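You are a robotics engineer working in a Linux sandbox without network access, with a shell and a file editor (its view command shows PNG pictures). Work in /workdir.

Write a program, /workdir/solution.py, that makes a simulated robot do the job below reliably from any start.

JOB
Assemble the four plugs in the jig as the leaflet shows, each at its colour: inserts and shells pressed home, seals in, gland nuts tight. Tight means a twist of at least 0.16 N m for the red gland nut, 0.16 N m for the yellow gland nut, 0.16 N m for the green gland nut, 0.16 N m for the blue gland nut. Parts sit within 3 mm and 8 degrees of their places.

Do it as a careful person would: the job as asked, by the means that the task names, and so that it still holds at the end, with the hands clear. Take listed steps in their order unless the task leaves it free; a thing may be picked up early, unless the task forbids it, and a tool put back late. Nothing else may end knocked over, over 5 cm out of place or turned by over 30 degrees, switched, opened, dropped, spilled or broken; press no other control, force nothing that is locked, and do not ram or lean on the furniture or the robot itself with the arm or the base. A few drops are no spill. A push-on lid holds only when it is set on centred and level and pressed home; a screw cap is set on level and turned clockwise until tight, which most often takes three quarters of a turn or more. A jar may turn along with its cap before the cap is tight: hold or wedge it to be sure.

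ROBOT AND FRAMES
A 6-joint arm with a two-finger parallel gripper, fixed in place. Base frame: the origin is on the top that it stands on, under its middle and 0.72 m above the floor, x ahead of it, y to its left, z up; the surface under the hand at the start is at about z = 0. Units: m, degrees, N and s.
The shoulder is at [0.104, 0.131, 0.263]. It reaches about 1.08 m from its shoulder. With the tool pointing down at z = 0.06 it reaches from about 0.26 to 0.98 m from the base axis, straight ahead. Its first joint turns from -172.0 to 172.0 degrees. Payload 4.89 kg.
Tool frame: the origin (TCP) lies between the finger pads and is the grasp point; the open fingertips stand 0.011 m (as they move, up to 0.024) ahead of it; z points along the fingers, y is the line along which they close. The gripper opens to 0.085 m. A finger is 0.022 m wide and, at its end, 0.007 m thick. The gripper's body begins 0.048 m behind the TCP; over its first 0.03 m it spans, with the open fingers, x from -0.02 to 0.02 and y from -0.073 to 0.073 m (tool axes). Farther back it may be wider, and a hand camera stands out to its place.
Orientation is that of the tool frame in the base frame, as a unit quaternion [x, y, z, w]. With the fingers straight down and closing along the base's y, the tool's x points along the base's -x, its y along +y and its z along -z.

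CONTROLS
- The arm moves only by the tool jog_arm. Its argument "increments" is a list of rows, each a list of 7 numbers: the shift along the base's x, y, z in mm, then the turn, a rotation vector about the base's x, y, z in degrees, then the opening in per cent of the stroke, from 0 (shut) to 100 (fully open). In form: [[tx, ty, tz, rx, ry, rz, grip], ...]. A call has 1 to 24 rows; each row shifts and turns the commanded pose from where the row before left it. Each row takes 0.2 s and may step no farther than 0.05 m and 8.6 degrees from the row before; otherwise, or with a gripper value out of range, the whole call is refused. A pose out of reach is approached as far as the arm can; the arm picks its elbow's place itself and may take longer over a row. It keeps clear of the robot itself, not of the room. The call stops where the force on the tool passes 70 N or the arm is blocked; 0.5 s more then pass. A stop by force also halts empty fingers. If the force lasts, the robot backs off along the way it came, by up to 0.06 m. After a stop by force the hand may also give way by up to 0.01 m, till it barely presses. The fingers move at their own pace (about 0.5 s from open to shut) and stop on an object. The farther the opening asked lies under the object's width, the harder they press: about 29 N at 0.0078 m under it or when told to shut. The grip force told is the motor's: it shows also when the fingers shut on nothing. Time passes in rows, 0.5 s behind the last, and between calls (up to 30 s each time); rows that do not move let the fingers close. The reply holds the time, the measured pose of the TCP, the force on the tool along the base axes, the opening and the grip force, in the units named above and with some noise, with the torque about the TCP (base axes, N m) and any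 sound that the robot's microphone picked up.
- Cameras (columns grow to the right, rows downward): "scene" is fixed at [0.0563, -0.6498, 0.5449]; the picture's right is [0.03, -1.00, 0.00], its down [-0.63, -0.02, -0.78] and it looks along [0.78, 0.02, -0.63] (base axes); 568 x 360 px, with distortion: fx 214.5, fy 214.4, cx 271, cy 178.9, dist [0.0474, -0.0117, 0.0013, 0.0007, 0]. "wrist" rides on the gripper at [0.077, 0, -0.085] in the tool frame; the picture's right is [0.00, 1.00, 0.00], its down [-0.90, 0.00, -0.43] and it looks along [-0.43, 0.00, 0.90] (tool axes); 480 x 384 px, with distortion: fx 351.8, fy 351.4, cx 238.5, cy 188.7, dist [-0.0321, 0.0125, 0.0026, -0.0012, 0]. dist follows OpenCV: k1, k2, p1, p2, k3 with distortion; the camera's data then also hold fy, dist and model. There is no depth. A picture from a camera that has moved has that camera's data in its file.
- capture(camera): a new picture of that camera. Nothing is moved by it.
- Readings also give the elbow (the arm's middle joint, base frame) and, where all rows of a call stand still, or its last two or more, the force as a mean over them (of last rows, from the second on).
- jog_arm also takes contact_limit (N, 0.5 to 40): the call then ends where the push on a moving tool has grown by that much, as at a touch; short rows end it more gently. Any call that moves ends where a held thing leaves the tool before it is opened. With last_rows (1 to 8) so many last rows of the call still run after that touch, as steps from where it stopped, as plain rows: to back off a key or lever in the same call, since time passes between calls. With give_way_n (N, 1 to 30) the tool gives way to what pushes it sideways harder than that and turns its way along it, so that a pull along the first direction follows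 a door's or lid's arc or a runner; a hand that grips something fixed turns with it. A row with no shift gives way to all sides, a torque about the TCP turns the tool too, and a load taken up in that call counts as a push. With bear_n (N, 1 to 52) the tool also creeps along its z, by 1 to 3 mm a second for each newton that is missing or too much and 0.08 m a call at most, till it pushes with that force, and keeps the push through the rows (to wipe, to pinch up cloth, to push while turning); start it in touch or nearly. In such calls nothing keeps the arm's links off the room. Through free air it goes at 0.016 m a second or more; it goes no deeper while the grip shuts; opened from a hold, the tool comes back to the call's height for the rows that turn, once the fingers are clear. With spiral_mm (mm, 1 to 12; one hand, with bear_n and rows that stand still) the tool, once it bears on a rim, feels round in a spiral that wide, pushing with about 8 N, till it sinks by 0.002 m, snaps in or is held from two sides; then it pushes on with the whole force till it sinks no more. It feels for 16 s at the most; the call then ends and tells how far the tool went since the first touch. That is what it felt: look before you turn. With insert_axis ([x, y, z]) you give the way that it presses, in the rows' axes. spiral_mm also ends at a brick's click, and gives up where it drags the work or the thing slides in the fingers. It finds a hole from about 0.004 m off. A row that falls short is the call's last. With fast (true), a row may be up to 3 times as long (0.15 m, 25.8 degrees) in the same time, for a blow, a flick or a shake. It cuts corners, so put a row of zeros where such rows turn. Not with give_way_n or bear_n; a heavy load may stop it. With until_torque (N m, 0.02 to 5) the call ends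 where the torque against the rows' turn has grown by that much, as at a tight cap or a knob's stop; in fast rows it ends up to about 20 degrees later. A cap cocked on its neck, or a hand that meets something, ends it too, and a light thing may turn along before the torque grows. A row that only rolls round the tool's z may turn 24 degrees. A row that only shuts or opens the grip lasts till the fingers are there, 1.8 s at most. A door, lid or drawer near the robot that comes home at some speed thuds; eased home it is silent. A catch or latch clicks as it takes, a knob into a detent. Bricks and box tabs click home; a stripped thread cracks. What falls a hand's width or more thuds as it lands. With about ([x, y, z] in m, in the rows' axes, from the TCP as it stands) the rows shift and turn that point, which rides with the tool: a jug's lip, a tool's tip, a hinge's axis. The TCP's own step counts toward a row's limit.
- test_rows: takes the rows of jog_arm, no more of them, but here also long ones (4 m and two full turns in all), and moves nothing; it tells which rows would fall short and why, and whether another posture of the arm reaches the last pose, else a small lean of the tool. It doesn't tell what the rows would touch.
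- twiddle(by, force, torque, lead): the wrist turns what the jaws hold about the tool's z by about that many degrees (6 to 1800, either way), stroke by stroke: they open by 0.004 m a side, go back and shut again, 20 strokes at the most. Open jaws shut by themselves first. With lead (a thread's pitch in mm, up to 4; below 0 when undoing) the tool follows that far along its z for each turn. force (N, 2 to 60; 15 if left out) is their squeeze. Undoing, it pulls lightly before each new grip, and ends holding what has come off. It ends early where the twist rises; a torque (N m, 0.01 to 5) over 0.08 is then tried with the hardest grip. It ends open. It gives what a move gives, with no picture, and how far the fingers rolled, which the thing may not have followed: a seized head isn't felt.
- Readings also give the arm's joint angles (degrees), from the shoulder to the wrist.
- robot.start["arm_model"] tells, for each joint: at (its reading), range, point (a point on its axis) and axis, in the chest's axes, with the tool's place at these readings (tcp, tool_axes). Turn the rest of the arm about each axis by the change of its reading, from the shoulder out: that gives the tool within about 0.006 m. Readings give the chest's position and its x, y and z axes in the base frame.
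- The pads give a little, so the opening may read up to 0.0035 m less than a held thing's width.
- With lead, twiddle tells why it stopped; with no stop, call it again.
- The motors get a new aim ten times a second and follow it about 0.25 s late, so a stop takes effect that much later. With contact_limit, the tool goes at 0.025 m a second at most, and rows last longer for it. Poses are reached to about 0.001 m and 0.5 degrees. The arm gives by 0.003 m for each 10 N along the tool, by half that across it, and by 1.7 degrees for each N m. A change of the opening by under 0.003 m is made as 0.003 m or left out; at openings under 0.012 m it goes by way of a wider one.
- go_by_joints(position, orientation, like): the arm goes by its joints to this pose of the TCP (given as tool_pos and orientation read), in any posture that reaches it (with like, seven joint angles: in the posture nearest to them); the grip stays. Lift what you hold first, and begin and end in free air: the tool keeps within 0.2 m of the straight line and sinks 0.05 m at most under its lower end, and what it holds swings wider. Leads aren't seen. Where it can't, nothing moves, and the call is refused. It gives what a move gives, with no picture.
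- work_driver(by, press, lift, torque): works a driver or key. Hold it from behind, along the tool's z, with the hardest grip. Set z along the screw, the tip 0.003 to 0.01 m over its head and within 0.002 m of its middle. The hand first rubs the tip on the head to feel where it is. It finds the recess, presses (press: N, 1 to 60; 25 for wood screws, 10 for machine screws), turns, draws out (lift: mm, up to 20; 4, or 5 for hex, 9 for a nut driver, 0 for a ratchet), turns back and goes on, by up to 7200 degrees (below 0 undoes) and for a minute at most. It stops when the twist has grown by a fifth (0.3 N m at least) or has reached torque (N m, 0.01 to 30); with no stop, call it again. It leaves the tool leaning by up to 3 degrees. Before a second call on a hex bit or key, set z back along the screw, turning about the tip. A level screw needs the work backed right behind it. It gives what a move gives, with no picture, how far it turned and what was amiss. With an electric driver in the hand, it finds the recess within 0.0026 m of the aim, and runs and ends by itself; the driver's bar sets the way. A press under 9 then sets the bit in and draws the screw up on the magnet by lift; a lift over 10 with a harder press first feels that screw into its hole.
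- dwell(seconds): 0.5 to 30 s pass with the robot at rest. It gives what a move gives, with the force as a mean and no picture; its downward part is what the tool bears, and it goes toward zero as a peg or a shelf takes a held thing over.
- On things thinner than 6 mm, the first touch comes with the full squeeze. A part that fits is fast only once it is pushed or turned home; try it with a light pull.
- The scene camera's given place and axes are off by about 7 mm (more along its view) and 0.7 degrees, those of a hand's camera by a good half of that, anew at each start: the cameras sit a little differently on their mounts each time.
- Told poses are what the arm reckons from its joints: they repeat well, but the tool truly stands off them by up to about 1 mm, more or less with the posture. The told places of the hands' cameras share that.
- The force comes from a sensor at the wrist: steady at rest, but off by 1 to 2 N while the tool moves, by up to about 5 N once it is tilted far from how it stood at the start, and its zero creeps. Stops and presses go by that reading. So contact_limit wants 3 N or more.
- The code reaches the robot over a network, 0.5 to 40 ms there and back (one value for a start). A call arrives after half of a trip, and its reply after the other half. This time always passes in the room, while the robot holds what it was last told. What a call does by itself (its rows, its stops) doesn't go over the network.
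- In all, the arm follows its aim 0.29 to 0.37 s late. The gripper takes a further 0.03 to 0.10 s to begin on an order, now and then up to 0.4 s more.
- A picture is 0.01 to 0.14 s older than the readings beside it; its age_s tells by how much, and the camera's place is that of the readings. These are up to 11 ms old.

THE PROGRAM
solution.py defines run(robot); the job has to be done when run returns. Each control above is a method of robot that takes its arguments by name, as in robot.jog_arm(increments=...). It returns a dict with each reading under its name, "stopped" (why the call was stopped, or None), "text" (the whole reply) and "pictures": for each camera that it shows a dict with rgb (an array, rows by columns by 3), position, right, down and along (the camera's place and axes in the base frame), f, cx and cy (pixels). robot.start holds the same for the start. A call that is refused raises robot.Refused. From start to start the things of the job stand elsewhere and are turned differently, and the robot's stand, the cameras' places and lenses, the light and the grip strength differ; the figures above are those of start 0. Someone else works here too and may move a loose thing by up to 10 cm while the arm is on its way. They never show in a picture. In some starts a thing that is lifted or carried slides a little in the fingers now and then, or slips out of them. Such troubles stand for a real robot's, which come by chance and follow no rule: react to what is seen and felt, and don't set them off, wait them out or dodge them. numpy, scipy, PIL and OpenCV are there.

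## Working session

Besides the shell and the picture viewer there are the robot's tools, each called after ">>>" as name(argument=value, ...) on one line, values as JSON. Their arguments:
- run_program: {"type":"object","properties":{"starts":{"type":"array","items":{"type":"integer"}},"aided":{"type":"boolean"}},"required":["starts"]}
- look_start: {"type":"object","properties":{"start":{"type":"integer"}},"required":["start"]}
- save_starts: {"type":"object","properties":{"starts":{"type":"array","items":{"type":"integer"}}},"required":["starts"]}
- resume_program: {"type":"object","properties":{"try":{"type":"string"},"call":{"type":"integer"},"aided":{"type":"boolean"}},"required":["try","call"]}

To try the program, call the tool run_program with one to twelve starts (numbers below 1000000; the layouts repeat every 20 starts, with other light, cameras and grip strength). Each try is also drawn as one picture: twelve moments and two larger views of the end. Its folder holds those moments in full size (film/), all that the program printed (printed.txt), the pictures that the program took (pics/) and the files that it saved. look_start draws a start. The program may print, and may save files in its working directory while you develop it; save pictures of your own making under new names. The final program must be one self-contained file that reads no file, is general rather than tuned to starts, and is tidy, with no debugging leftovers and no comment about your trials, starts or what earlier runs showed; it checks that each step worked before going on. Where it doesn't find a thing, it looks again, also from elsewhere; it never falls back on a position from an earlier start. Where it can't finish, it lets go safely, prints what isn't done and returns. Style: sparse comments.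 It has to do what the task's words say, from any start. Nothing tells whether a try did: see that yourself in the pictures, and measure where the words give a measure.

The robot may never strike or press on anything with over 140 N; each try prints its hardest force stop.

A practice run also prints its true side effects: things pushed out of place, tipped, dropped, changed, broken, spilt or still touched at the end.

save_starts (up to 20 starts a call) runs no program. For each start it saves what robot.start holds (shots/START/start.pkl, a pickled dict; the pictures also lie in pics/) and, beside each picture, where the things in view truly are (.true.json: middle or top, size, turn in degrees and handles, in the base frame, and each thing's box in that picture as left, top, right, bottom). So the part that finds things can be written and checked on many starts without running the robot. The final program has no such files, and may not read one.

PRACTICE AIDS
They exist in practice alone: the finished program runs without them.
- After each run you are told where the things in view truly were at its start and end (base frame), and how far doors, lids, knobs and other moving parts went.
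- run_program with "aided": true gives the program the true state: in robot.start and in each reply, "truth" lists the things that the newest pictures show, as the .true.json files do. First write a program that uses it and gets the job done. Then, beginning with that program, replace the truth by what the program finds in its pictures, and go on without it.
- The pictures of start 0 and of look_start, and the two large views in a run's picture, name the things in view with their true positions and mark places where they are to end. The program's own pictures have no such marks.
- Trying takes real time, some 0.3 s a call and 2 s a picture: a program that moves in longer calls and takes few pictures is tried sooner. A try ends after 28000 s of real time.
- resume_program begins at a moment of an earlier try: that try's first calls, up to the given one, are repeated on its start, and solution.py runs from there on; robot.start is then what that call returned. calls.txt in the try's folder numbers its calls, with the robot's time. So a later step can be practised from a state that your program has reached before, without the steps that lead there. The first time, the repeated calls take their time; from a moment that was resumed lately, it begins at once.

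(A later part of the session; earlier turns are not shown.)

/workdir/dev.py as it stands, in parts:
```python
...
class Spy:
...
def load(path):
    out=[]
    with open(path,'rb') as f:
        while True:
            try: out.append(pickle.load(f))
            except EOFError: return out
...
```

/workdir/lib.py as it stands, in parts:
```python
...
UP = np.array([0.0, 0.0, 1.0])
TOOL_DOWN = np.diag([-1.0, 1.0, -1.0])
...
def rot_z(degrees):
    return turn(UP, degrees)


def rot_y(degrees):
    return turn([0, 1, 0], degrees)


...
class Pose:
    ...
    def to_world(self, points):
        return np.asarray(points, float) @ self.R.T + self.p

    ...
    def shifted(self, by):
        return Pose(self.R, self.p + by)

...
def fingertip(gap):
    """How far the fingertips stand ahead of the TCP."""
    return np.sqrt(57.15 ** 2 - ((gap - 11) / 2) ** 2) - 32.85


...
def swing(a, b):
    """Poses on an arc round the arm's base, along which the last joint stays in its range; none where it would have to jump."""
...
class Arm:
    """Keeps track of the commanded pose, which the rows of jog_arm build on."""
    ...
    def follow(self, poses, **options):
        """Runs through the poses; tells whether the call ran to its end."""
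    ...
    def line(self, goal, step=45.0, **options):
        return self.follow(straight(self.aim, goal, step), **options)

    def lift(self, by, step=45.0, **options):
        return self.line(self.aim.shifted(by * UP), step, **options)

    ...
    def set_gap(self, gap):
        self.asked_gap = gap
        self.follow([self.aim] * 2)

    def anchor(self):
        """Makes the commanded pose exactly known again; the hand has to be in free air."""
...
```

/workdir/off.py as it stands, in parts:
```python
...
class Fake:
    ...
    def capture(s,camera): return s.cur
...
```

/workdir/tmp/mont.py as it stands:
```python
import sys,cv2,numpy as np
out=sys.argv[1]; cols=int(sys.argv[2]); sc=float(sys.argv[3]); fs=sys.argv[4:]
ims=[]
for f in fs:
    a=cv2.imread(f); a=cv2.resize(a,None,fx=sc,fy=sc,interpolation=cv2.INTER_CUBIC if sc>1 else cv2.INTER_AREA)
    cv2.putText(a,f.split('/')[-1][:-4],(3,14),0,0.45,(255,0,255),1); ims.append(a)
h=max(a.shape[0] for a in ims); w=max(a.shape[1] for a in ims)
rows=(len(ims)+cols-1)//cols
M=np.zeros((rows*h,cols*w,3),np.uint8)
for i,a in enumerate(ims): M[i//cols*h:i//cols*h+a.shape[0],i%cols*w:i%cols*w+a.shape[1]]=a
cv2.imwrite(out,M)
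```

View /workdir/runs/044_start202/film.png

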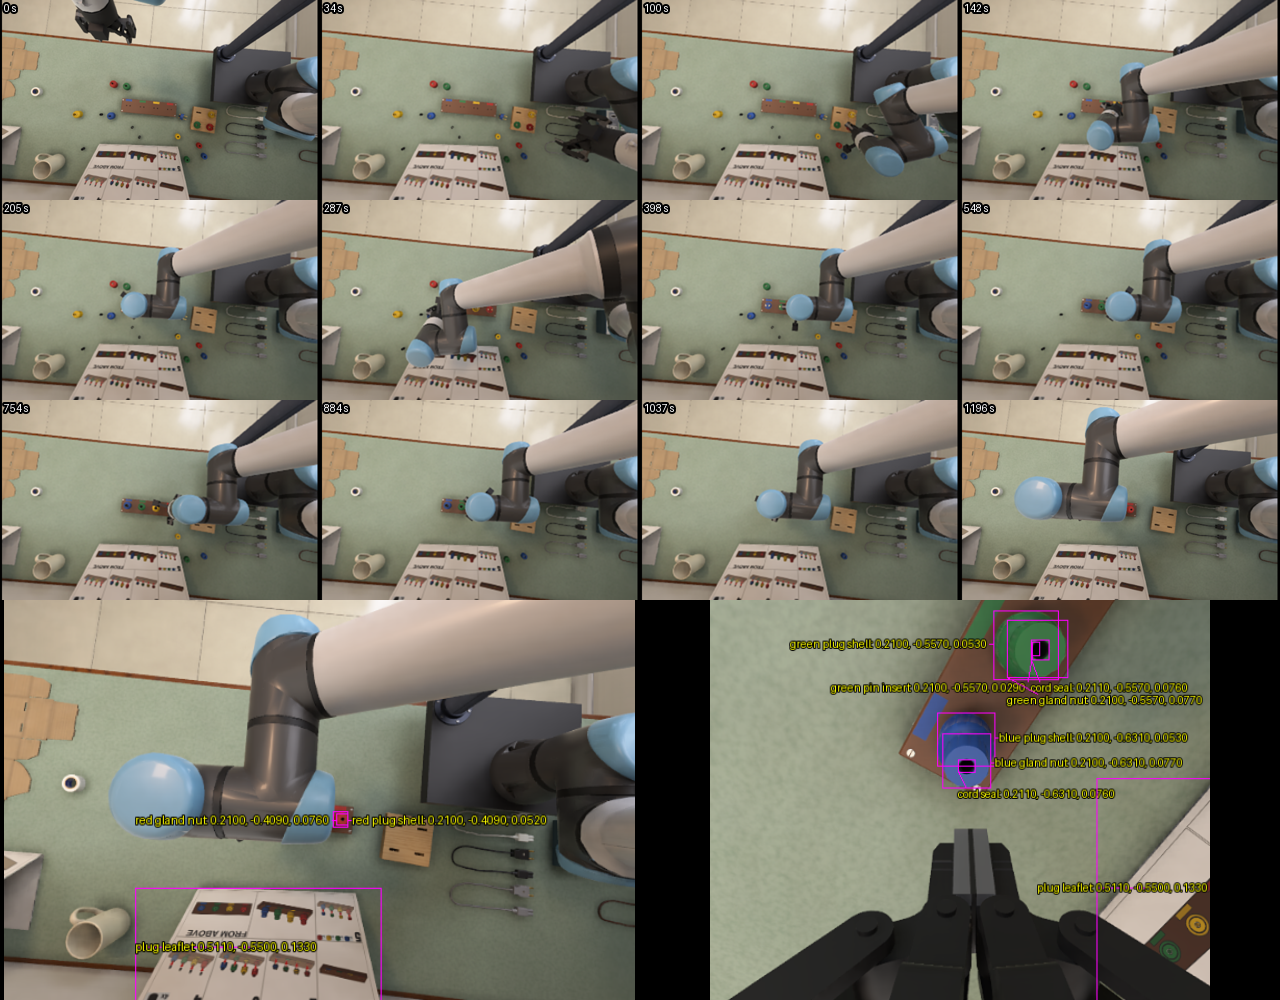

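```bash
cd /workdir; ls; ls runs | sed 's/_start/ /' | awk '{a[$1]=a[$1]" "$2} END{for(k in a) print k a[k]}' | sort
```

```text
__pycache__
base.py
build.sh
dev.py
dev_main.py
ed.py
exp.py
lg.sh
lib.py
off.py
par.sh
pics
runs
shots
solution.py
src
start0
tmp
002 1
003 2
004 2
005 2
006 2
007 2
008 2
009 2
010 2
011 2
012 2
013 0 1
014 11 12 13 14 15 18 19 2 4 5 8 9
015 10 16 17 18 2 3 4 6 7
016 0 11 2 9
017 0 11 2 9
018 1 11 2 3 4 5 6 7 8 9
019 1 8
020 1 10 12 13 14 15 16 17 18 19 8
021 12
022 12
023 12
024 12
025 17
026 17
027 12
028 12
029 20 21 22 25 27 28 29 33 36 37
030 20
031 20
032 20 28 32 43 44 46 50 51 54 55 58 59
033 55
034 100 101 102 103 104 105 106 107 108 109
040 1000 1005 1008 1014 1022 103 1031 1041 1047 1049 1072 1082
041 2
042 2
043 1000 1005 1008 1013 1014 1016 102 103 1031 1041 1047 1082
044 200 201 202 203 204 205 206 207 208 209
```

```bash
cd /workdir; cat dev_main.py; ls tmp | head -100; ls shots | tr '\n' ' '
```

```text
import sys; sys.path.insert(0,'/workdir')
import lib
from lib import *
from dev import *
def run(robot):
    t0=time.time(); spy=Spy(robot); watch(lib,spy)
    lib.print=lambda *a:(say('PRINT',*a),'not done' in str(a) and print(*a))
    try: lib.run(spy)
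    except Exception: say(traceback.format_exc()); print(traceback.format_exc()[-600:])
    say('real',time.time()-t0,'cpu',time.process_time()); print('real',round(time.time()-t0),'cpu',round(time.process_time()),'calls',spy.n)
a.png
a1.py
a2.py
a3.py
a4.py
a5.py
b.png
b1.py
b2.py
ba.py
c1.py
c2.py
col.py
d1.py
d2.py
d3.py
d4.py
drops.py
e1.py
e2.py
e3.py
e4.py
el.py
elb.py
elb2.py
exp026.py
exp_look.py
exp_shelf.py
f1.py
f2.py
final_v1.py
final_v2.py
fit_insert.png
fit_nut.png
fit_seal.png
fit_shell.png
g1.py
g2.py
gb.pkl
h1.py
h2.py
ins.txt
j1.py
j2.py
j3.py
j4.py
jg.py
jigs.pkl
lf.py
lo.py
lo0.png
lo1.png
m.png
m1.py
m2.py
mont.py
moved.py
o.txt
o0.txt
o1.txt
old_job.py
ov.py
ov2.py
p1.py
p2.py
plan2.py
pops.py
r1.py
r2.py
retract.py
rs.py
s1.py
s_0050.png
s_0053.png
s_0056.png
s_0060.png
s_0064.png
s_0068.png
s_0086.png
s_0089.png
s_0093.png
s_0137.png
s_0140.png
s_0143.png
s_0147.png
s_0427.png
s_0430.png
s_0434.png
s_0478.png
s_0481.png
s_0485.png
s_0488.png
s_0491.png
s_0495.png
sc0.png
sc12.png
sc16.png
sc4.png
sc8.png
sh.py
0 1 10 1000 1001 1002 1003 1004 1005 1006 1007 1008 1009 1010 1011 1012 1013 1014 1015 1016 1017 1018 1019 1020 1021 1022 1023 1024 1025 1026 1027 1028 1029 103 1030 1031 1032 1033 1034 1035 1036 1037 1038 1039 1040 1041 1042 1043 1044 1045 1046 1047 1048 1049 1050 1051 1052 1053 1054 1055 1056 1057 1058 1059 1060 1061 1062 1063 1064 1065 1066 1067 1068 1069 1070 1071 1072 1073 1074 1075 1076 1077 1078 1079 1080 1081 1082 1083 1084 1085 1086 1087 1088 1089 1090 1091 1092 1093 1094 1095 1096 1097 1098 11 12 13 14 15 16 17 18 19 2 3 4 5 6 7 8 9 
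```

```bash
cd /workdir; ls runs/020_start12 runs/020_start12/pics | head -40; ls runs/023_start12 runs/023_start12/pics; cat shots/12/pics/*true.json | python -c "
import sys,re
s=sys.stdin.read()
print(s[:200])
" ; python - <<'E'
import json,glob
for f in glob.glob('/workdir/shots/12/pics/*.true.json'):
    d=json.load(open(f))
    L=d if isinstance(d,list) else d.get('things',d)
    for t in L:
        if 'insert' in t['name'] or 'block' in t['name'] or 'nut' in t['name']: print(f[-20:],{k:v for k,v in t.items() if k!='box'})
E
cat exp.py; cat dev.py
```

```text
runs/020_start12:
calls.txt
film
film.png
hold_0064.jpg
hold_0068.jpg
hold_0097.jpg
hold_0151.jpg
hold_0155.jpg
hold_0352.jpg
hold_0356.jpg
hold_0392.jpg
hold_0396.jpg
hold_0438.jpg
hold_0499.jpg
hold_0504.jpg
hold_0509.jpg
hold_0684.jpg
hold_0689.jpg
hold_0693.jpg
hold_0899.jpg
hold_0904.jpg
hold_0909.jpg
hold_0913.jpg
hold_0918.jpg
hold_0944.jpg
hold_0949.jpg
hold_0953.jpg
hold_1146.jpg
hold_1151.jpg
hold_1156.jpg
hold_1161.jpg
hold_1166.jpg
hold_1378.jpg
hold_1382.jpg
hold_1410.jpg
hold_1414.jpg
hold_1447.jpg
hold_1451.jpg
hold_1480.jpg
runs/023_start12:
calls.txt
e_004.jpg
e_011.jpg
e_014.jpg
e_017.jpg
e_020.jpg
e_023.jpg
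e_027.jpg
e_034.jpg
e_037.jpg
e_040.jpg
e_043.jpg
e_046.jpg
e_050.jpg
e_057.jpg
e_060.jpg
e_063.jpg
e_066.jpg
e_069.jpg
e_073.jpg
e_080.jpg
e_083.jpg
e_086.jpg
e_089.jpg
e_092.jpg
e_096.jpg
film
film.png
log.txt
pics
printed.txt
shots.pkl
solution.py

runs/023_start12/pics:
114_wrist.json
114_wrist.png
117_wrist.json
117_wrist.png
126_wrist.json
126_wrist.png
129_wrist.json
129_wrist.png
132_wrist.json
132_wrist.png
135_wrist.json
135_wrist.png
138_wrist.json
138_wrist.png
143_wrist.json
143_wrist.png
151_wrist.json
151_wrist.png
154_wrist.json
154_wrist.png
157_wrist.json
157_wrist.png
160_wrist.json
160_wrist.png
164_wrist.json
164_wrist.png
168_wrist.json
168_wrist.png
176_wrist.json
176_wrist.png
179_wrist.json
179_wrist.png
182_wrist.json
182_wrist.png
186_wrist.json
186_wrist.png
189_wrist.json
189_wrist.png
193_wrist.json
193_wrist.png
201_wrist.json
201_wrist.png
204_wrist.json
204_wrist.png
207_wrist.json
207_wrist.png
210_wrist.json
210_wrist.png
214_wrist.json
214_wrist.png
218_wrist.json
218_wrist.png
{"time_s": 0.0, "things": [{"name": "cord seal", "centre": [0.311, -0.774, 0.009], "size": [0.013, 0.013, 0.018], "yaw": -173.0, "tilt": 0, "foot_top_z": [0.0, 0.018], "box": [402, 262, 411, 271]}, {"
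/000_wrist.true.json {'name': 'red pin insert', 'centre': [0.274, -0.223, 0.027], 'size': [0.037, 0.037, 0.044], 'yaw': -89.0, 'tilt': 0, 'foot_top_z': [0.005, 0.049]}
/000_wrist.true.json {'name': 'red gland nut', 'centre': [0.318, -0.357, 0.011], 'size': [0.028, 0.028, 0.022], 'yaw': -61.0, 'tilt': 0, 'foot_top_z': [0.0, 0.022]}
/000_wrist.true.json {'name': 'yellow pin insert', 'centre': [0.208, -0.202, 0.028], 'size': [0.037, 0.037, 0.044], 'yaw': 94.0, 'tilt': 0, 'foot_top_z': [0.006, 0.05]}
/000_wrist.true.json {'name': 'yellow gland nut', 'centre': [0.405, -0.425, 0.011], 'size': [0.028, 0.028, 0.022], 'yaw': -88.0, 'tilt': 0, 'foot_top_z': [0.0, 0.022]}
/000_wrist.true.json {'name': 'green pin insert', 'centre': [0.274, -0.289, 0.027], 'size': [0.037, 0.037, 0.044], 'yaw': -89.0, 'tilt': 0, 'foot_top_z': [0.005, 0.049]}
/000_wrist.true.json {'name': 'green gland nut', 'centre': [0.416, -0.338, 0.011], 'size': [0.028, 0.028, 0.022], 'yaw': -100.0, 'tilt': 0, 'foot_top_z': [0.0, 0.022]}
/000_wrist.true.json {'name': 'blue pin insert', 'centre': [0.229, -0.37, 0.022], 'size': [0.037, 0.037, 0.044], 'yaw': 47.0, 'tilt': 0, 'foot_top_z': [0.0, 0.044]}
/000_wrist.true.json {'name': 'blue gland nut', 'centre': [0.508, -0.293, 0.011], 'size': [0.028, 0.028, 0.022], 'yaw': 88.0, 'tilt': 0, 'foot_top_z': [0.0, 0.022]}
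/000_scene.true.json {'name': 'red pin insert', 'centre': [0.274, -0.223, 0.027], 'size': [0.037, 0.037, 0.044], 'yaw': -89.0, 'tilt': 0, 'foot_top_z': [0.005, 0.049]}
/000_scene.true.json {'name': 'red gland nut', 'centre': [0.318, -0.357, 0.011], 'size': [0.028, 0.028, 0.022], 'yaw': -61.0, 'tilt': 0, 'foot_top_z': [0.0, 0.022]}
/000_scene.true.json {'name': 'yellow pin insert', 'centre': [0.208, -0.202, 0.028], 'size': [0.037, 0.037, 0.044], 'yaw': 94.0, 'tilt': 0, 'foot_top_z': [0.006, 0.05]}
/000_scene.true.json {'name': 'yellow gland nut', 'centre': [0.405, -0.425, 0.011], 'size': [0.028, 0.028, 0.022], 'yaw': -88.0, 'tilt': 0, 'foot_top_z': [0.0, 0.022]}
/000_scene.true.json {'name': 'green pin insert', 'centre': [0.274, -0.289, 0.027], 'size': [0.037, 0.037, 0.044], 'yaw': -89.0, 'tilt': 0, 'foot_top_z': [0.005, 0.049]}
/000_scene.true.json {'name': 'green gland nut', 'centre': [0.416, -0.338, 0.011], 'size': [0.028, 0.028, 0.022], 'yaw': -100.0, 'tilt': 0, 'foot_top_z': [0.0, 0.022]}
/000_scene.true.json {'name': 'blue pin insert', 'centre': [0.229, -0.37, 0.022], 'size': [0.037, 0.037, 0.044], 'yaw': 47.0, 'tilt': 0, 'foot_top_z': [0.0, 0.044]}
/000_scene.true.json {'name': 'blue gland nut', 'centre': [0.508, -0.293, 0.011], 'size': [0.028, 0.028, 0.022], 'yaw': 88.0, 'tilt': 0, 'foot_top_z': [0.0, 0.022]}
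from base import *
np.set_printoptions(precision=1,suppress=True,linewidth=160)
LOG=open('log.txt','w')
def say(*a): print(*a,file=LOG,flush=True)
def tip(w): return (24.3-57.15+np.sqrt(57.15**2-((w-11)/2)**2))/1000
class A2(Arm):
    def __init__(s,robot,grip=100):
        super().__init__(robot); s.cp=s.p.copy(); s.cR=s.R; s.grip=grip; s.log=[]
    def jog(s,rows,**k):
        p0=s.cp.copy()
        r=super().jog(rows,**k)
        for x in rows: s.cp=s.cp+np.array(x[:3])/1000; s.cR=Rot.from_rotvec(x[3:6],degrees=True)*s.cR
        if r['stopped'] or 'bear_n' in k: s.cp=s.p.copy(); s.cR=s.R
        return r
    def move(s,p,R=None,grip=None,step=0.04,**k):
        if grip is not None: s.grip=grip
        R=s.cR if R is None else R
        d=np.array(p)-s.cp; w=(R*s.cR.inv()).as_rotvec(degrees=True)
        n=int(max(1,np.ceil(np.linalg.norm(d)/step),np.ceil(np.linalg.norm(w)/8)))
        rows=[list(d*1000/n)+list(w/n)+[s.grip]]*n
        for i in range(0,n,24):
            r=s.jog(rows[i:i+24],**k)
            if r['stopped']: break
        return r
    def rel(s,dz,**k): return s.move(s.cp+[0,0,dz/1000],**k)
    def hold(s,n=2,grip=None,**k):
        if grip is not None: s.grip=grip
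        return s.jog([[0,0,0,0,0,0,s.grip]]*n,**k)
    def show(s,tag):
        r=s.last; std=('time','tool_pos','orientation','force','wrist_torque','opening','grasp_force','joint angles','elbow','joints allow','chest','mean force')
        ex=[l for l in r['text'].split('\n') if not l.startswith(std)]
        say(tag,s.p*1000,np.round((s.R*Rdown(0).inv()).as_rotvec(degrees=True),1),'F',r['force'],'T',r['wrist_torque'],'op',round(r['opening']*1000,1),r['grasp_force'],'|',' / '.join(ex)[:260])
    def pic(s,tag,names=()):
        r={**s.last,**s.r.capture(camera='wrist')}; r['tag']=tag; s.log.append(r); pickle.dump(s.log,open('log.pkl','wb'))
        cv2.imwrite(f'p{len(s.log):02d}_{tag}.png',r['pictures']['wrist']['rgb'][:,:,::-1])
        for t in r.get('truth',[]):
            if any(n in t['name'] for n in names) and 'box' in t: say('   truth',t['name'],t['centre'],t['yaw'],t['tilt'],t['foot_top_z'])
        return r
"""Development wrapper: logs what the program does."""
import sys,pickle,time,traceback
import numpy as np
np.set_printoptions(precision=1,suppress=True,linewidth=170)
LOG=None
def say(*a):
    global LOG
    if LOG is None: LOG=open('log.txt','w')
    print(*a,file=LOG,flush=True)
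class Spy:
    def __init__(s,robot):
        s.r=robot; s.start=robot.start; s.Refused=robot.Refused; s.last=robot.start; s.n=0; s.f=open('shots.pkl','wb'); s.tag=''; s.t0=time.time(); s.truth=robot.start.get('truth')
    def __getattr__(s,name):
        def call(**k):
            s.n+=1
            try: r=getattr(s.r,name)(**k)
            except s.Refused as e: say(s.n,name,'REFUSED',e); raise
            if name=='capture':
                s.truth=r.get('truth',s.truth)
                pickle.dump(dict(n=s.n,tag=s.tag,pictures=r['pictures'],truth=r.get('truth'),**{q:s.last[q] for q in('tool_pos','orientation','opening')}),s.f); s.f.flush()
                say(s.n,'capture',s.tag)
            elif name=='test_rows':
                if 'would fall short' in r: say(s.n,'test_rows short:',str(r['would fall short'])[:200])
            else:
                s.last=r
                std=('time','tool_pos','orientation','force','wrist_torque','opening','grasp_force','joint angles','elbow','joints allow','chest','mean force')
                ex=' / '.join(l for l in r['text'].split('\n') if not l.startswith(std))
                say(s.n,f"t={r['time']:.0f}",name[:3],len(k.get('increments',[])),{a:b for a,b in k.items() if a not in('increments','like','position','orientation')} or '',np.array(r['tool_pos'])*1000,'F',r['force'],'T',r['wrist_torque'],'gap',round(r['opening']*1000,1),r['grasp_force'],'j6',r['joint angles'][-1],ex[:250])
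            return r
        return call
def load(path):
    out=[]
    with open(path,'rb') as f:
        while True:
            try: out.append(pickle.load(f))
            except EOFError: return out
def short(x):
    import lib
    if isinstance(x,lib.Pose):
        return f"<{x.p[0]:.1f} {x.p[1]:.1f} {x.p[2]:.1f} tilt {lib.slant(x.axis):.1f} x@{lib.bearing(x.R[:,0]):.0f}>"
    if isinstance(x,(float,np.floating)): return f"{x:.2f}"
    if isinstance(x,(lib.Part,str,bool,np.bool_,int)) or x is None: return str(x)
    if isinstance(x,lib.Shape): return x.name
    if isinstance(x,tuple): return '('+', '.join(short(y) for y in x)+')'
    return '.'
def watch(lib,spy):
    """Logs entry and exit of the main steps."""
    import cv2,os
    def wrap(owner,name,after=None):
        f=getattr(owner,name,None)
        if f is None: return
        def g(*a,**k):
            spy.tag=name; say('>>',name,*[short(x) for x in a[1:]],'call',spy.n)
            try: r=f(*a,**k)
            except lib.Trouble as e:
                say('!!',name,e)
                if name in('carry',) and 'no place' in str(e): dump(a[0])
                raise
            except Exception:
                say('!!! EXC',name,traceback.format_exc()[-500:]); raise
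            finally:
                if after:
                    try: after(*a)
                    except Exception as e: say('   (watch failed)',repr(e))
            if name=='reach' and r is None: dump(a[0],a[1])
            if r is not None and short(r)!='.': say('<<',name,short(r))
            return r
        setattr(owner,name,g)
    def dump(h,part=None):
        b=h.bench; P=lambda p:p and (p.R,p.p)
        pickle.dump(dict(leaflet=P(b.leaflet),leaflet_half=b.leaflet_half,jig=P(b.jig),block=P(b.block),carved=b.carved.astype('f2'),parts=[(P(p.pose),p.station) for p in b.parts],part=b.parts.index(part or h.pilot.held),aim=P(h.arm.aim),in_hand=P(h.pilot.in_hand),width=h.width),open(f'state_{spy.n}.pkl','wb')); say('== dumped',spy.n)
    def truth_of(part,pose):
        key={'gland nut':'nut'}.get(part.shape.name,part.shape.name)
        ts=[t for t in spy.truth or [] if t['name'].endswith(key) and (key=='seal' or t['name'].startswith(part.colour))]
        if not ts or pose is None: return ''
        t=min(ts,key=lambda t:np.linalg.norm(np.array(t['centre'])*1000-pose.p))
        return f"err {pose.p-np.array(t['centre'])*1000} true tilt {t['tilt']}"+(f" dyaw {lib.wrap(lib.bearing(pose.R[:,0])-t['yaw'],180):.1f}" if key=='insert' and t['tilt']<10 else '')
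    picture=lib.Arm.picture
    def keep(a,*x,**k): a.last_view=picture(a,*x,**k); return a.last_view
    lib.Arm.picture=keep
    def ready(j): P=lambda p:(p.R,p.p); pickle.dump(dict(jig=P(j.bench.jig),mount=P(j.arm.mount),told=P(j.arm.told_mount)),open('meta2.pkl','wb')); say('== leaflet',j.bench.frame.to_local(j.bench.leaflet.p),j.bench.leaflet_half)
    wrap(lib.Job,'get_ready',ready)
    def located(s,part): say('== located',part,short(part.pose),truth_of(part,part.pose))
    def held(s):
        v=s.arm.last_view; part=s.pilot.held; h=s.pilot.in_hand; pose=v.tool@h
        say('== in hand',h.p,f'lean {np.degrees(np.arctan2(h.axis[0],-h.axis[2])):.1f}',round(float(lib.likeness(part.shape,part.colour,pose,[v])),2),truth_of(part,pose))
        im=np.ascontiguousarray(np.clip(v.rgb[:,:,::-1]*1.2,0,255).astype(np.uint8))
        for p in v.project(pose.to_world(part.shape.edges(pose.to_local(v.camera.p))[0])): cv2.circle(im,(int(p[0]*16),int(p[1]*16)),10,(255,255,255),-1,cv2.LINE_AA,4)
        cv2.imwrite(f'hold_{spy.n:04d}.jpg',im)
    def taken(s,*a):
        for p in s.parts:
            if p.pose is None or lib.slant(p.pose.axis)>10: say('== stock',p,short(p.pose))
    wrap(lib.Stock,'locate',located); wrap(lib.Stock,'take',taken); wrap(lib.Handler,'check_hold',held)
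    def moved(s,part,view): say('== hover',part,round(float(lib.likeness(part.shape,part.colour,part.pose,s.masked([view],part))),2),truth_of(part,part.pose))
    wrap(lib.Stock,'has_moved',moved)
    for n in('reach','nudge','pick','carry','set_down','fit','feed','press','let_go','push','put_away'): wrap(lib.Handler,n)
    for n in('tighten','run_down','wring','reseat'): wrap(lib.Wrench,n)
    for n in('move_on','recover','install','fasten','take_off'): wrap(lib.Job,n)
```

```bash
cd /workdir; cat runs/023_start12/solution.py; cut -c1-200 runs/023_start12/log.txt | grep -v "^[0-9]* capture" | head -70; python tmp/mont.py tmp/a.png 4 0.7 runs/023_start12/e_004.jpg runs/023_start12/e_011.jpg runs/023_start12/e_014.jpg runs/023_start12/e_020.jpg runs/023_start12/e_023.jpg runs/023_start12/e_027.jpg runs/023_start12/e_043.jpg runs/023_start12/e_096.jpg
```

```text
import sys; sys.path.insert(0,'/workdir')
from lib import *
from dev import *
def run(robot):
    spy=Spy(robot); m=pickle.load(open('/workdir/runs/020_start12/meta2.pkl','rb'))
    st=dict(robot.start); st['pictures']=spy.capture(camera='wrist')['pictures']; spy.start=st
    arm=Arm(spy); arm.asked_gap=22
    def truth(tag):
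        r=spy.capture(camera='wrist'); t=[t for t in r['truth'] if t['name']=='yellow pin insert'][0]
        cv2.imwrite(f'e_{spy.n:03d}.jpg',r['pictures']['wrist']['rgb'][:,:,::-1])
        print(tag,np.array(t['centre'])*1000,t['yaw'],t['tilt'],'load',arm.load,'T',arm.reply['wrist_torque'],'gap',round(arm.gap,1)); return t
    arm.set_gap(46); arm.lift(50,10)
    t=truth('start')
    for stroke in range(4):
        c=np.array(t['centre'])*1000; yaw=t['yaw']%180
        rim=c-0.6*UP; h=rim[2]-24.3; t0=15; s,co=np.sin(np.radians(t0)),np.cos(np.radians(t0))
        d=max(1.5,(h-18*s)/co); a=(h-d*co)/s; print('a,d',a,d)
        R0=rot_z(94+180+25)@TOOL_DOWN; R1=R0@rot_y(t0)
        contact=np.array([a-11,0,fingertip(37)-d])
        tool=Pose(R1,rim-R1@contact)
        arm.asked_gap=46
        arm.follow(swing(arm.aim,tool.shifted(40*UP))); arm.anchor()
        arm.line(tool.shifted(2*UP),10,contact_limit=5); arm.line(tool.shifted(-4*UP),2,contact_limit=3)
        print('touch at',arm.pose.p[2]-tool.p[2])
        arm.line(Pose(R1,arm.pose.p+1.0*UP))
        arm.set_gap(28); truth('gripped')
        corner=np.array([-11,0,fingertip(37)]); z0=arm.aim.to_world(corner)[2]; xy=arm.aim.to_world(contact)
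        for th in range(20,56,5):
            R=R0@rot_y(th); p=xy-R@contact; p[2]=z0-(R@corner)[2]
            arm.follow([Pose(R,p)])
            if th%10==5: truth(f'th {th}')
        arm.set_gap(46); arm.lift(40,10); arm.follow(swing(arm.aim,Pose(R1,arm.aim.p+25*UP)))
        t=truth('after')
        if t['centre'][2]>0.045 or t['tilt']>25: break
2 t=132 jog 2  [ 208.4 -202.7   57.9] F [0.1, -0.6, 1.0] T [0.02, -0.04, -0.04] gap 46.4 0.0 j6 148.4 
3 t=134 jog 5  [ 208.5 -202.6  107.7] F [-0.3, -1.0, 0.7] T [0.08, -0.1, -0.08] gap 46.7 0.0 j6 148.4 
5 t=139 jog 20  [ 208.  -203.2   89.8] F [0.1, -0.7, 1.2] T [0.05, -0.04, -0.02] gap 46.7 0.1 j6 -19.2 
6 t=140 go_ 0  [ 208.1 -203.2   88.7] F [-0.2, -0.6, 1.0] T [0.04, -0.07, -0.03] gap 46.7 0.1 j6 -19.1 
7 t=142 jog 4 {'contact_limit': 5} [ 207.9 -203.1   51.1] F [-0.1, -0.5, 1.5] T [0.0, -0.06, -0.01] gap 46.4 0.0 j6 -19.1 
8 t=143 jog 3 {'contact_limit': 3} [ 208.2 -203.1   47.6] F [0.3, -0.6, 1.8] T [0.01, -0.01, 0.01] gap 46.7 0.4 j6 -19.1 stopped in row 3: the force on the tool changed by as much as was asked; the co
9 t=144 jog 1  [ 208.3 -203.3   48.7] F [0.4, -0.5, 1.1] T [0.03, 0.02, -0.01] gap 46.7 0.0 j6 -19.1 
10 t=146 jog 2  [ 208.3 -203.3   49.1] F [0.4, -0.4, 1.6] T [0.0, 0.01, -0.05] gap 36.7 30.4 j6 -18.9 
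12 t=147 jog 1  [ 208.7 -205.1   49.3] F [0.6, -0.9, 1.1] T [-0.08, 0.0, -0.03] gap 36.7 30.3 j6 -17.2 
13 t=148 jog 1  [ 209.5 -206.7   49.4] F [0.6, -0.7, 2.9] T [-0.11, 0.0, -0.03] gap 36.7 30.2 j6 -15.5 
15 t=149 jog 1  [ 210.2 -208.3   49.5] F [0.4, -0.6, 2.8] T [-0.1, 0.01, -0.09] gap 36.5 29.6 j6 -14.0 
16 t=150 jog 1  [ 211.7 -209.8   49.2] F [0.4, -1.8, 3.3] T [-0.12, 0.0, -0.1] gap 36.5 29.1 j6 -12.4 
18 t=151 jog 1  [ 212.4 -211.2   48.8] F [0.2, -3.3, 2.6] T [-0.05, -0.21, -0.13] gap 36.5 28.6 j6 -11.3 
19 t=151 jog 1  [ 213.1 -212.6   48.3] F [0.4, -2.8, 3.5] T [-0.09, -0.12, -0.15] gap 35.9 28.1 j6 -10.1 
21 t=152 jog 1  [ 213.8 -214.1   47.2] F [0.6, -3.8, 3.2] T [-0.13, -0.19, -0.2] gap 35.9 28.1 j6 -8.7 
22 t=153 jog 1  [ 214.5 -215.3   46.4] F [1.0, -3.4, 7.3] T [-0.19, -0.22, -0.17] gap 35.9 27.6 j6 -7.5 
24 t=155 jog 2  [ 214.5 -215.3   46.3] F [0.9, -3.3, 3.8] T [-0.18, -0.18, -0.16] gap 46.4 0.1 j6 -7.5 
25 t=156 jog 4  [ 214.5 -215.2   86. ] F [0.7, -3.7, 3.6] T [-0.12, -0.2, -0.21] gap 46.4 0.1 j6 -7.5 
26 t=158 jog 5  [ 215.1 -215.6  110.7] F [0.1, -0.5, 0.9] T [0.02, -0.02, -0.02] gap 46.4 0.1 j6 -18.1 
28 t=159 jog 1  [ 206.5 -202.2   89.2] F [0.3, -0.5, 0.9] T [0.03, 0.0, -0.01] gap 46.4 0.1 j6 -19.2 
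29 t=160 go_ 0  [ 206.5 -202.    89.2] F [0.4, -0.4, 0.9] T [0.0, 0.02, -0.01] gap 46.4 0.1 j6 -19.2 
30 t=162 jog 4 {'contact_limit': 5} [ 206.2 -201.4   50.7] F [0.6, -0.4, 1.2] T [0.01, 0.04, -0.01] gap 46.4 0.0 j6 -19.2 
31 t=163 jog 3 {'contact_limit': 3} [ 206.4 -201.6   47.6] F [0.2, -0.1, 2.3] T [-0.07, -0.02, -0.01] gap 46.4 0.4 j6 -19.3 stopped in row 3: the force on the tool changed by as much as was asked; the
32 t=164 jog 1  [ 206.3 -201.7   48.8] F [0.5, -0.1, 1.0] T [-0.03, 0.02, 0.0] gap 46.4 0.1 j6 -19.2 
33 t=165 jog 2  [ 206.4 -201.7   49.2] F [0.3, -0.8, 3.5] T [0.08, -0.09, -0.04] gap 36.7 24.9 j6 -19.3 
35 t=166 jog 1  [ 207.  -203.2   49.3] F [1.2, -0.9, 1.9] T [-0.07, 0.03, -0.02] gap 36.7 24.4 j6 -17.6 
36 t=168 jog 1  [ 207.8 -205.1   49.5] F [0.1, -0.6, 2.2] T [0.0, -0.07, -0.07] gap 36.7 30.6 j6 -15.9 
38 t=169 jog 1  [ 208.6 -206.7   49.5] F [0.4, -0.7, 3.2] T [-0.04, 0.02, -0.07] gap 36.7 30.1 j6 -14.4 
39 t=170 jog 1  [ 209.6 -208.4   49.3] F [1.2, -1.0, 3.5] T [-0.09, -0.05, -0.1] gap 36.5 30.0 j6 -12.9 
41 t=171 jog 1  [ 210.6 -209.9   48.8] F [0.6, -1.7, 3.3] T [-0.13, -0.07, -0.1] gap 36.5 29.3 j6 -11.5 
42 t=171 jog 1  [ 211.3 -211.3   48.1] F [1.4, -1.7, 3.7] T [-0.18, -0.03, -0.08] gap 36.5 29.0 j6 -10.3 
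44 t=172 jog 1  [ 211.9 -212.7   47.5] F [0.6, -2.5, 3.4] T [-0.15, -0.2, -0.14] gap 36.5 29.4 j6 -9.0 
45 t=173 jog 1  [ 212.6 -214.    46.1] F [0.5, -2.0, 5.6] T [-0.21, -0.23, -0.16] gap 36.5 29.1 j6 -7.7 
47 t=175 jog 2  [ 212.6 -214.    46.1] F [0.7, -3.5, 3.7] T [-0.16, -0.18, -0.18] gap 45.9 0.1 j6 -7.7 
48 t=176 jog 4  [ 212.6 -213.9   86.2] F [0.8, -3.6, 3.6] T [-0.13, -0.19, -0.19] gap 45.9 0.0 j6 -7.7 
49 t=178 jog 5  [ 212.9 -214.2  111.2] F [-0.2, -0.5, 0.9] T [0.01, -0.06, -0.04] gap 45.9 0.2 j6 -18.6 
51 t=179 jog 1  [ 205.5 -201.1   89.2] F [0.3, -0.9, 1.0] T [0.09, -0.01, -0.01] gap 45.9 0.1 j6 -19.5 
52 t=180 go_ 0  [ 205.5 -201.    89.2] F [0.2, -1.1, 0.9] T [0.12, -0.01, -0.02] gap 45.9 0.1 j6 -19.5 
53 t=182 jog 4 {'contact_limit': 5} [ 205.5 -200.8   51.1] F [0.3, -0.5, 1.1] T [0.02, -0.01, 0.0] gap 45.9 0.0 j6 -19.5 
54 t=183 jog 3 {'contact_limit': 3} [ 205.6 -200.8   47.7] F [-0.2, -1.1, 1.2] T [0.06, -0.07, -0.03] gap 45.9 0.1 j6 -19.5 stopped in row 3: the force on the tool changed by as much as was asked; the
55 t=184 jog 1  [ 205.5 -200.6   48.7] F [0.2, -0.6, 0.6] T [0.05, 0.0, -0.02] gap 45.9 0.0 j6 -19.5 
56 t=186 jog 2  [ 205.5 -200.5   49.1] F [-0.1, 0.0, 1.0] T [-0.04, -0.06, -0.03] gap 36.7 30.6 j6 -19.5 
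58 t=187 jog 1  [ 206.2 -202.4   49.2] F [0.7, 0.2, 1.4] T [-0.07, 0.05, 0.01] gap 36.7 30.2 j6 -17.9 
59 t=188 jog 1  [ 207.1 -204.4   49.4] F [0.2, -1.2, 2.5] T [-0.02, -0.05, -0.02] gap 36.7 29.7 j6 -16.1 
61 t=189 jog 1  [ 207.8 -205.9   49.3] F [0.7, -1.1, 2.4] T [-0.02, -0.04, 0.05] gap 36.5 29.1 j6 -14.4 
62 t=190 jog 1  [ 208.9 -207.4   49.4] F [0.8, -1.1, 2.6] T [-0.02, -0.03, -0.08] gap 36.5 29.7 j6 -12.9 
64 t=191 jog 1  [ 209.5 -208.9   48.6] F [0.9, -0.9, 3.4] T [-0.13, -0.01, -0.04] gap 36.5 29.7 j6 -11.7 
65 t=191 jog 1  [ 210.9 -210.2   48. ] F [0.3, -1.4, 3.2] T [-0.15, -0.05, -0.11] gap 36.5 29.8 j6 -10.2 
67 t=192 jog 1  [ 211.6 -211.8   47.3] F [0.6, -2.5, 3.4] T [-0.16, -0.23, -0.15] gap 36.5 29.7 j6 -8.9 
68 t=193 jog 1  [ 212.3 -213.    46.3] F [0.9, -3.2, 3.1] T [-0.17, -0.12, -0.18] gap 36.5 29.5 j6 -7.9 
70 t=195 jog 2  [ 212.3 -213.1   46.1] F [0.6, -3.6, 3.6] T [-0.12, -0.2, -0.2] gap 45.9 0.0 j6 -7.9 
71 t=196 jog 4  [ 212.2 -212.8   85.8] F [0.9, -3.7, 3.2] T [-0.08, -0.15, -0.19] gap 46.4 0.1 j6 -7.9 
72 t=198 jog 5  [ 212.5 -212.9  111.1] F [-0.1, -0.2, 0.6] T [0.0, -0.06, -0.03] gap 46.4 0.2 j6 -18.8 
74 t=199 jog 1  [ 205.  -200.2   89.1] F [-0.1, -0.6, 1.2] T [0.03, -0.07, -0.01] gap 45.9 0.1 j6 -19.8 
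75 t=200 go_ 0  [ 205.  -200.1   89.2] F [0.3, -0.6, 1.1] T [0.03, 0.01, 0.0] gap 45.9 0.0 j6 -19.8 
76 t=202 jog 4 {'contact_limit': 5} [ 205.  -199.6   51. ] F [0.4, -0.3, 1.1] T [0.0, 0.01, 0.0] gap 45.9 0.2 j6 -19.7 
77 t=203 jog 3 {'contact_limit': 3} [ 205.1 -199.7   47.8] F [0.5, -0.5, 1.9] T [0.02, 0.0, -0.01] gap 46.4 0.0 j6 -19.7 stopped in row 3: the force on the tool changed by as much as was asked; the co
78 t=204 jog 1  [ 205.  -199.6   48.7] F [0.3, -0.5, 1.2] T [0.02, 0.0, -0.01] gap 46.4 0.0 j6 -19.7 
79 t=206 jog 2  [ 205.1 -199.6   49.1] F [-0.1, -0.6, 1.4] T [0.05, -0.07, -0.03] gap 36.7 30.5 j6 -19.6 
81 t=207 jog 1  [ 206.  -201.4   49.5] F [0.3, -0.5, 2.0] T [0.01, -0.19, 0.1] gap 36.7 30.4 j6 -17.8 
82 t=208 jog 1  [ 206.9 -203.4   49.5] F [0.9, 0.1, 2.4] T [-0.05, -0.01, 0.01] gap 36.7 29.8 j6 -16.1 
84 t=209 jog 1  [ 207.8 -204.7   49.5] F [0.6, -1.2, 2.0] T [0.01, -0.2, 0.05] gap 36.5 30.2 j6 -14.5 
85 t=210 jog 1  [ 208.5 -206.3   49.2] F [0.7, -0.3, 3.6] T [-0.11, -0.06, -0.05] gap 36.5 30.0 j6 -13.0 
87 t=211 jog 1  [ 209.  -207.7   48.7] F [0.5, -1.2, 3.3] T [-0.1, -0.03, -0.07] gap 36.5 29.4 j6 -11.7 
88 t=211 jog 1  [ 209.9 -209.3   48.3] F [0.5, -1.6, 3.2] T [-0.16, -0.07, -0.1] gap 36.5 29.2 j6 -10.4 
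90 t=212 jog 1  [ 210.7 -210.8   47.4] F [-0.3, -2.7, 3.0] T [-0.16, -0.19, -0.14] gap 36.5 29.4 j6 -9.0 
91 t=213 jog 1  [ 211.4 -211.8   46.7] F [0.6, -3.0, 3.5] T [-0.22, -0.18, -0.16] gap 36.5 29.6 j6 -7.9 
93 t=215 jog 2  [ 211.4 -211.9   46.5] F [0.5, -3.3, 3.3] T [-0.13, -0.19, -0.19] gap 45.9 0.0 j6 -7.9 
94 t=216 jog 4  [ 211.3 -211.6   85.9] F [0.6, -4.0, 3.5] T [-0.09, -0.22, -0.24] gap 46.4 0.2 j6 -7.9 
95 t=218 jog 5  [ 211.7 -211.7  110.9] F [0.3, -0.8, 0.5] T [0.07, 0.02, -0.01] gap 45.9 0.1 j6 -18.7 
```

View /workdir/tmp/a.png

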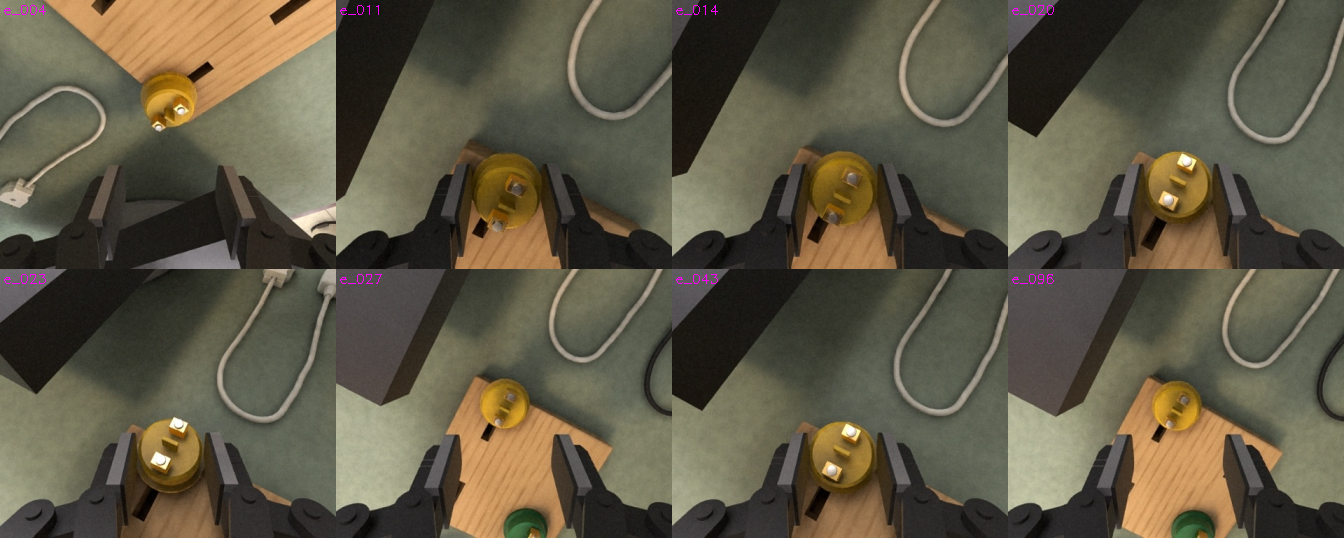

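```bash
cd /workdir
cat > solution.py <<'E'
import sys; sys.path.insert(0,'/workdir')
from lib import *
from dev import *
def run(robot):
    spy=Spy(robot)
    st=dict(robot.start); st['pictures']=spy.capture(camera='wrist')['pictures']; spy.start=st
    arm=Arm(spy); arm.asked_gap=22
    def truth(tag):
        r=spy.capture(camera='wrist'); T={t['name']:t for t in r['truth']}; t=T.get('yellow pin insert'); b=T.get('slotted block')
        cv2.imwrite(f'e_{spy.n:03d}.jpg',r['pictures']['wrist']['rgb'][:,:,::-1])
        print(tag,t and (np.array(t['centre'])*1000,t['yaw'],t['tilt']),'block',b and (np.array(b['centre'])*1000,b['yaw']),'load',arm.load.round(2),'gap',round(arm.gap,1)); return t
    arm.set_gap(46); arm.lift(50,10)
    t=truth('start')
    P=35
    for stroke in range(2):
        c=np.array(t['centre'])*1000
        rim=c-0.6*UP; h=rim[2]-24.3; t0=2; s,co=np.sin(np.radians(t0)),np.cos(np.radians(t0))
        a=17; d=(h-a*s)/co; print('a,d',a,d)
        R0=rot_z(2)@TOOL_DOWN; R1=R0@rot_y(t0)
        contact=np.array([a-11,0,fingertip(37)-d])
        tool=Pose(R1,rim-R1@contact)
        arm.asked_gap=44
        arm.follow(swing(arm.aim,tool.shifted(40*UP))); arm.anchor(); rest=arm.load
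        arm.line(tool.shifted(3*UP),10,contact_limit=5)
        arm.set_gap(38.5)
        arm.line(tool.shifted(-4*UP),2,contact_limit=3)
        print('touch at',arm.pose.p[2]-tool.p[2])
        arm.line(Pose(R1,np.r_[tool.p[:2],arm.pose.p[2]+0.4]))
        arm.set_gap(28); truth('gripped')
        corner=np.array([-11,0,fingertip(37)]); z0=arm.aim.to_world(corner)[2]; xy=arm.aim.to_world(contact)
        def pose(th,psi,press):
            R=rot_z(psi)@R0@rot_y(th); p=xy-R@contact; p[2]=z0-(R@corner)[2]-press/2.7
            return Pose(R,p)
        arm.follow([pose(t0,0,P*k/4) for k in (1,2,3,4,4)]); truth('pressed')
        th=t0
        for k in range(8):
            rows=[]
            for side in (1,-1,1,-1):
                th+=1.2
                rows+=[pose(th,side*x,P) for x in (-2.6,2.6,8,8)]
            rows+=[pose(th,-2.6,P),pose(th,0,P)]
            ok=arm.follow(rows); truth(f'th {th:.0f} {ok}')
            if not ok: break
        arm.follow([pose(th,0,P*k/4) for k in (3,2,1,0,-1)])
        arm.set_gap(46); arm.lift(40,10); arm.follow(swing(arm.aim,Pose(R1,arm.aim.p+25*UP)))
        t=truth('after')
        if t['centre'][2]>0.045 or t['tilt']>25: break
E
```

```text
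(no output)
```

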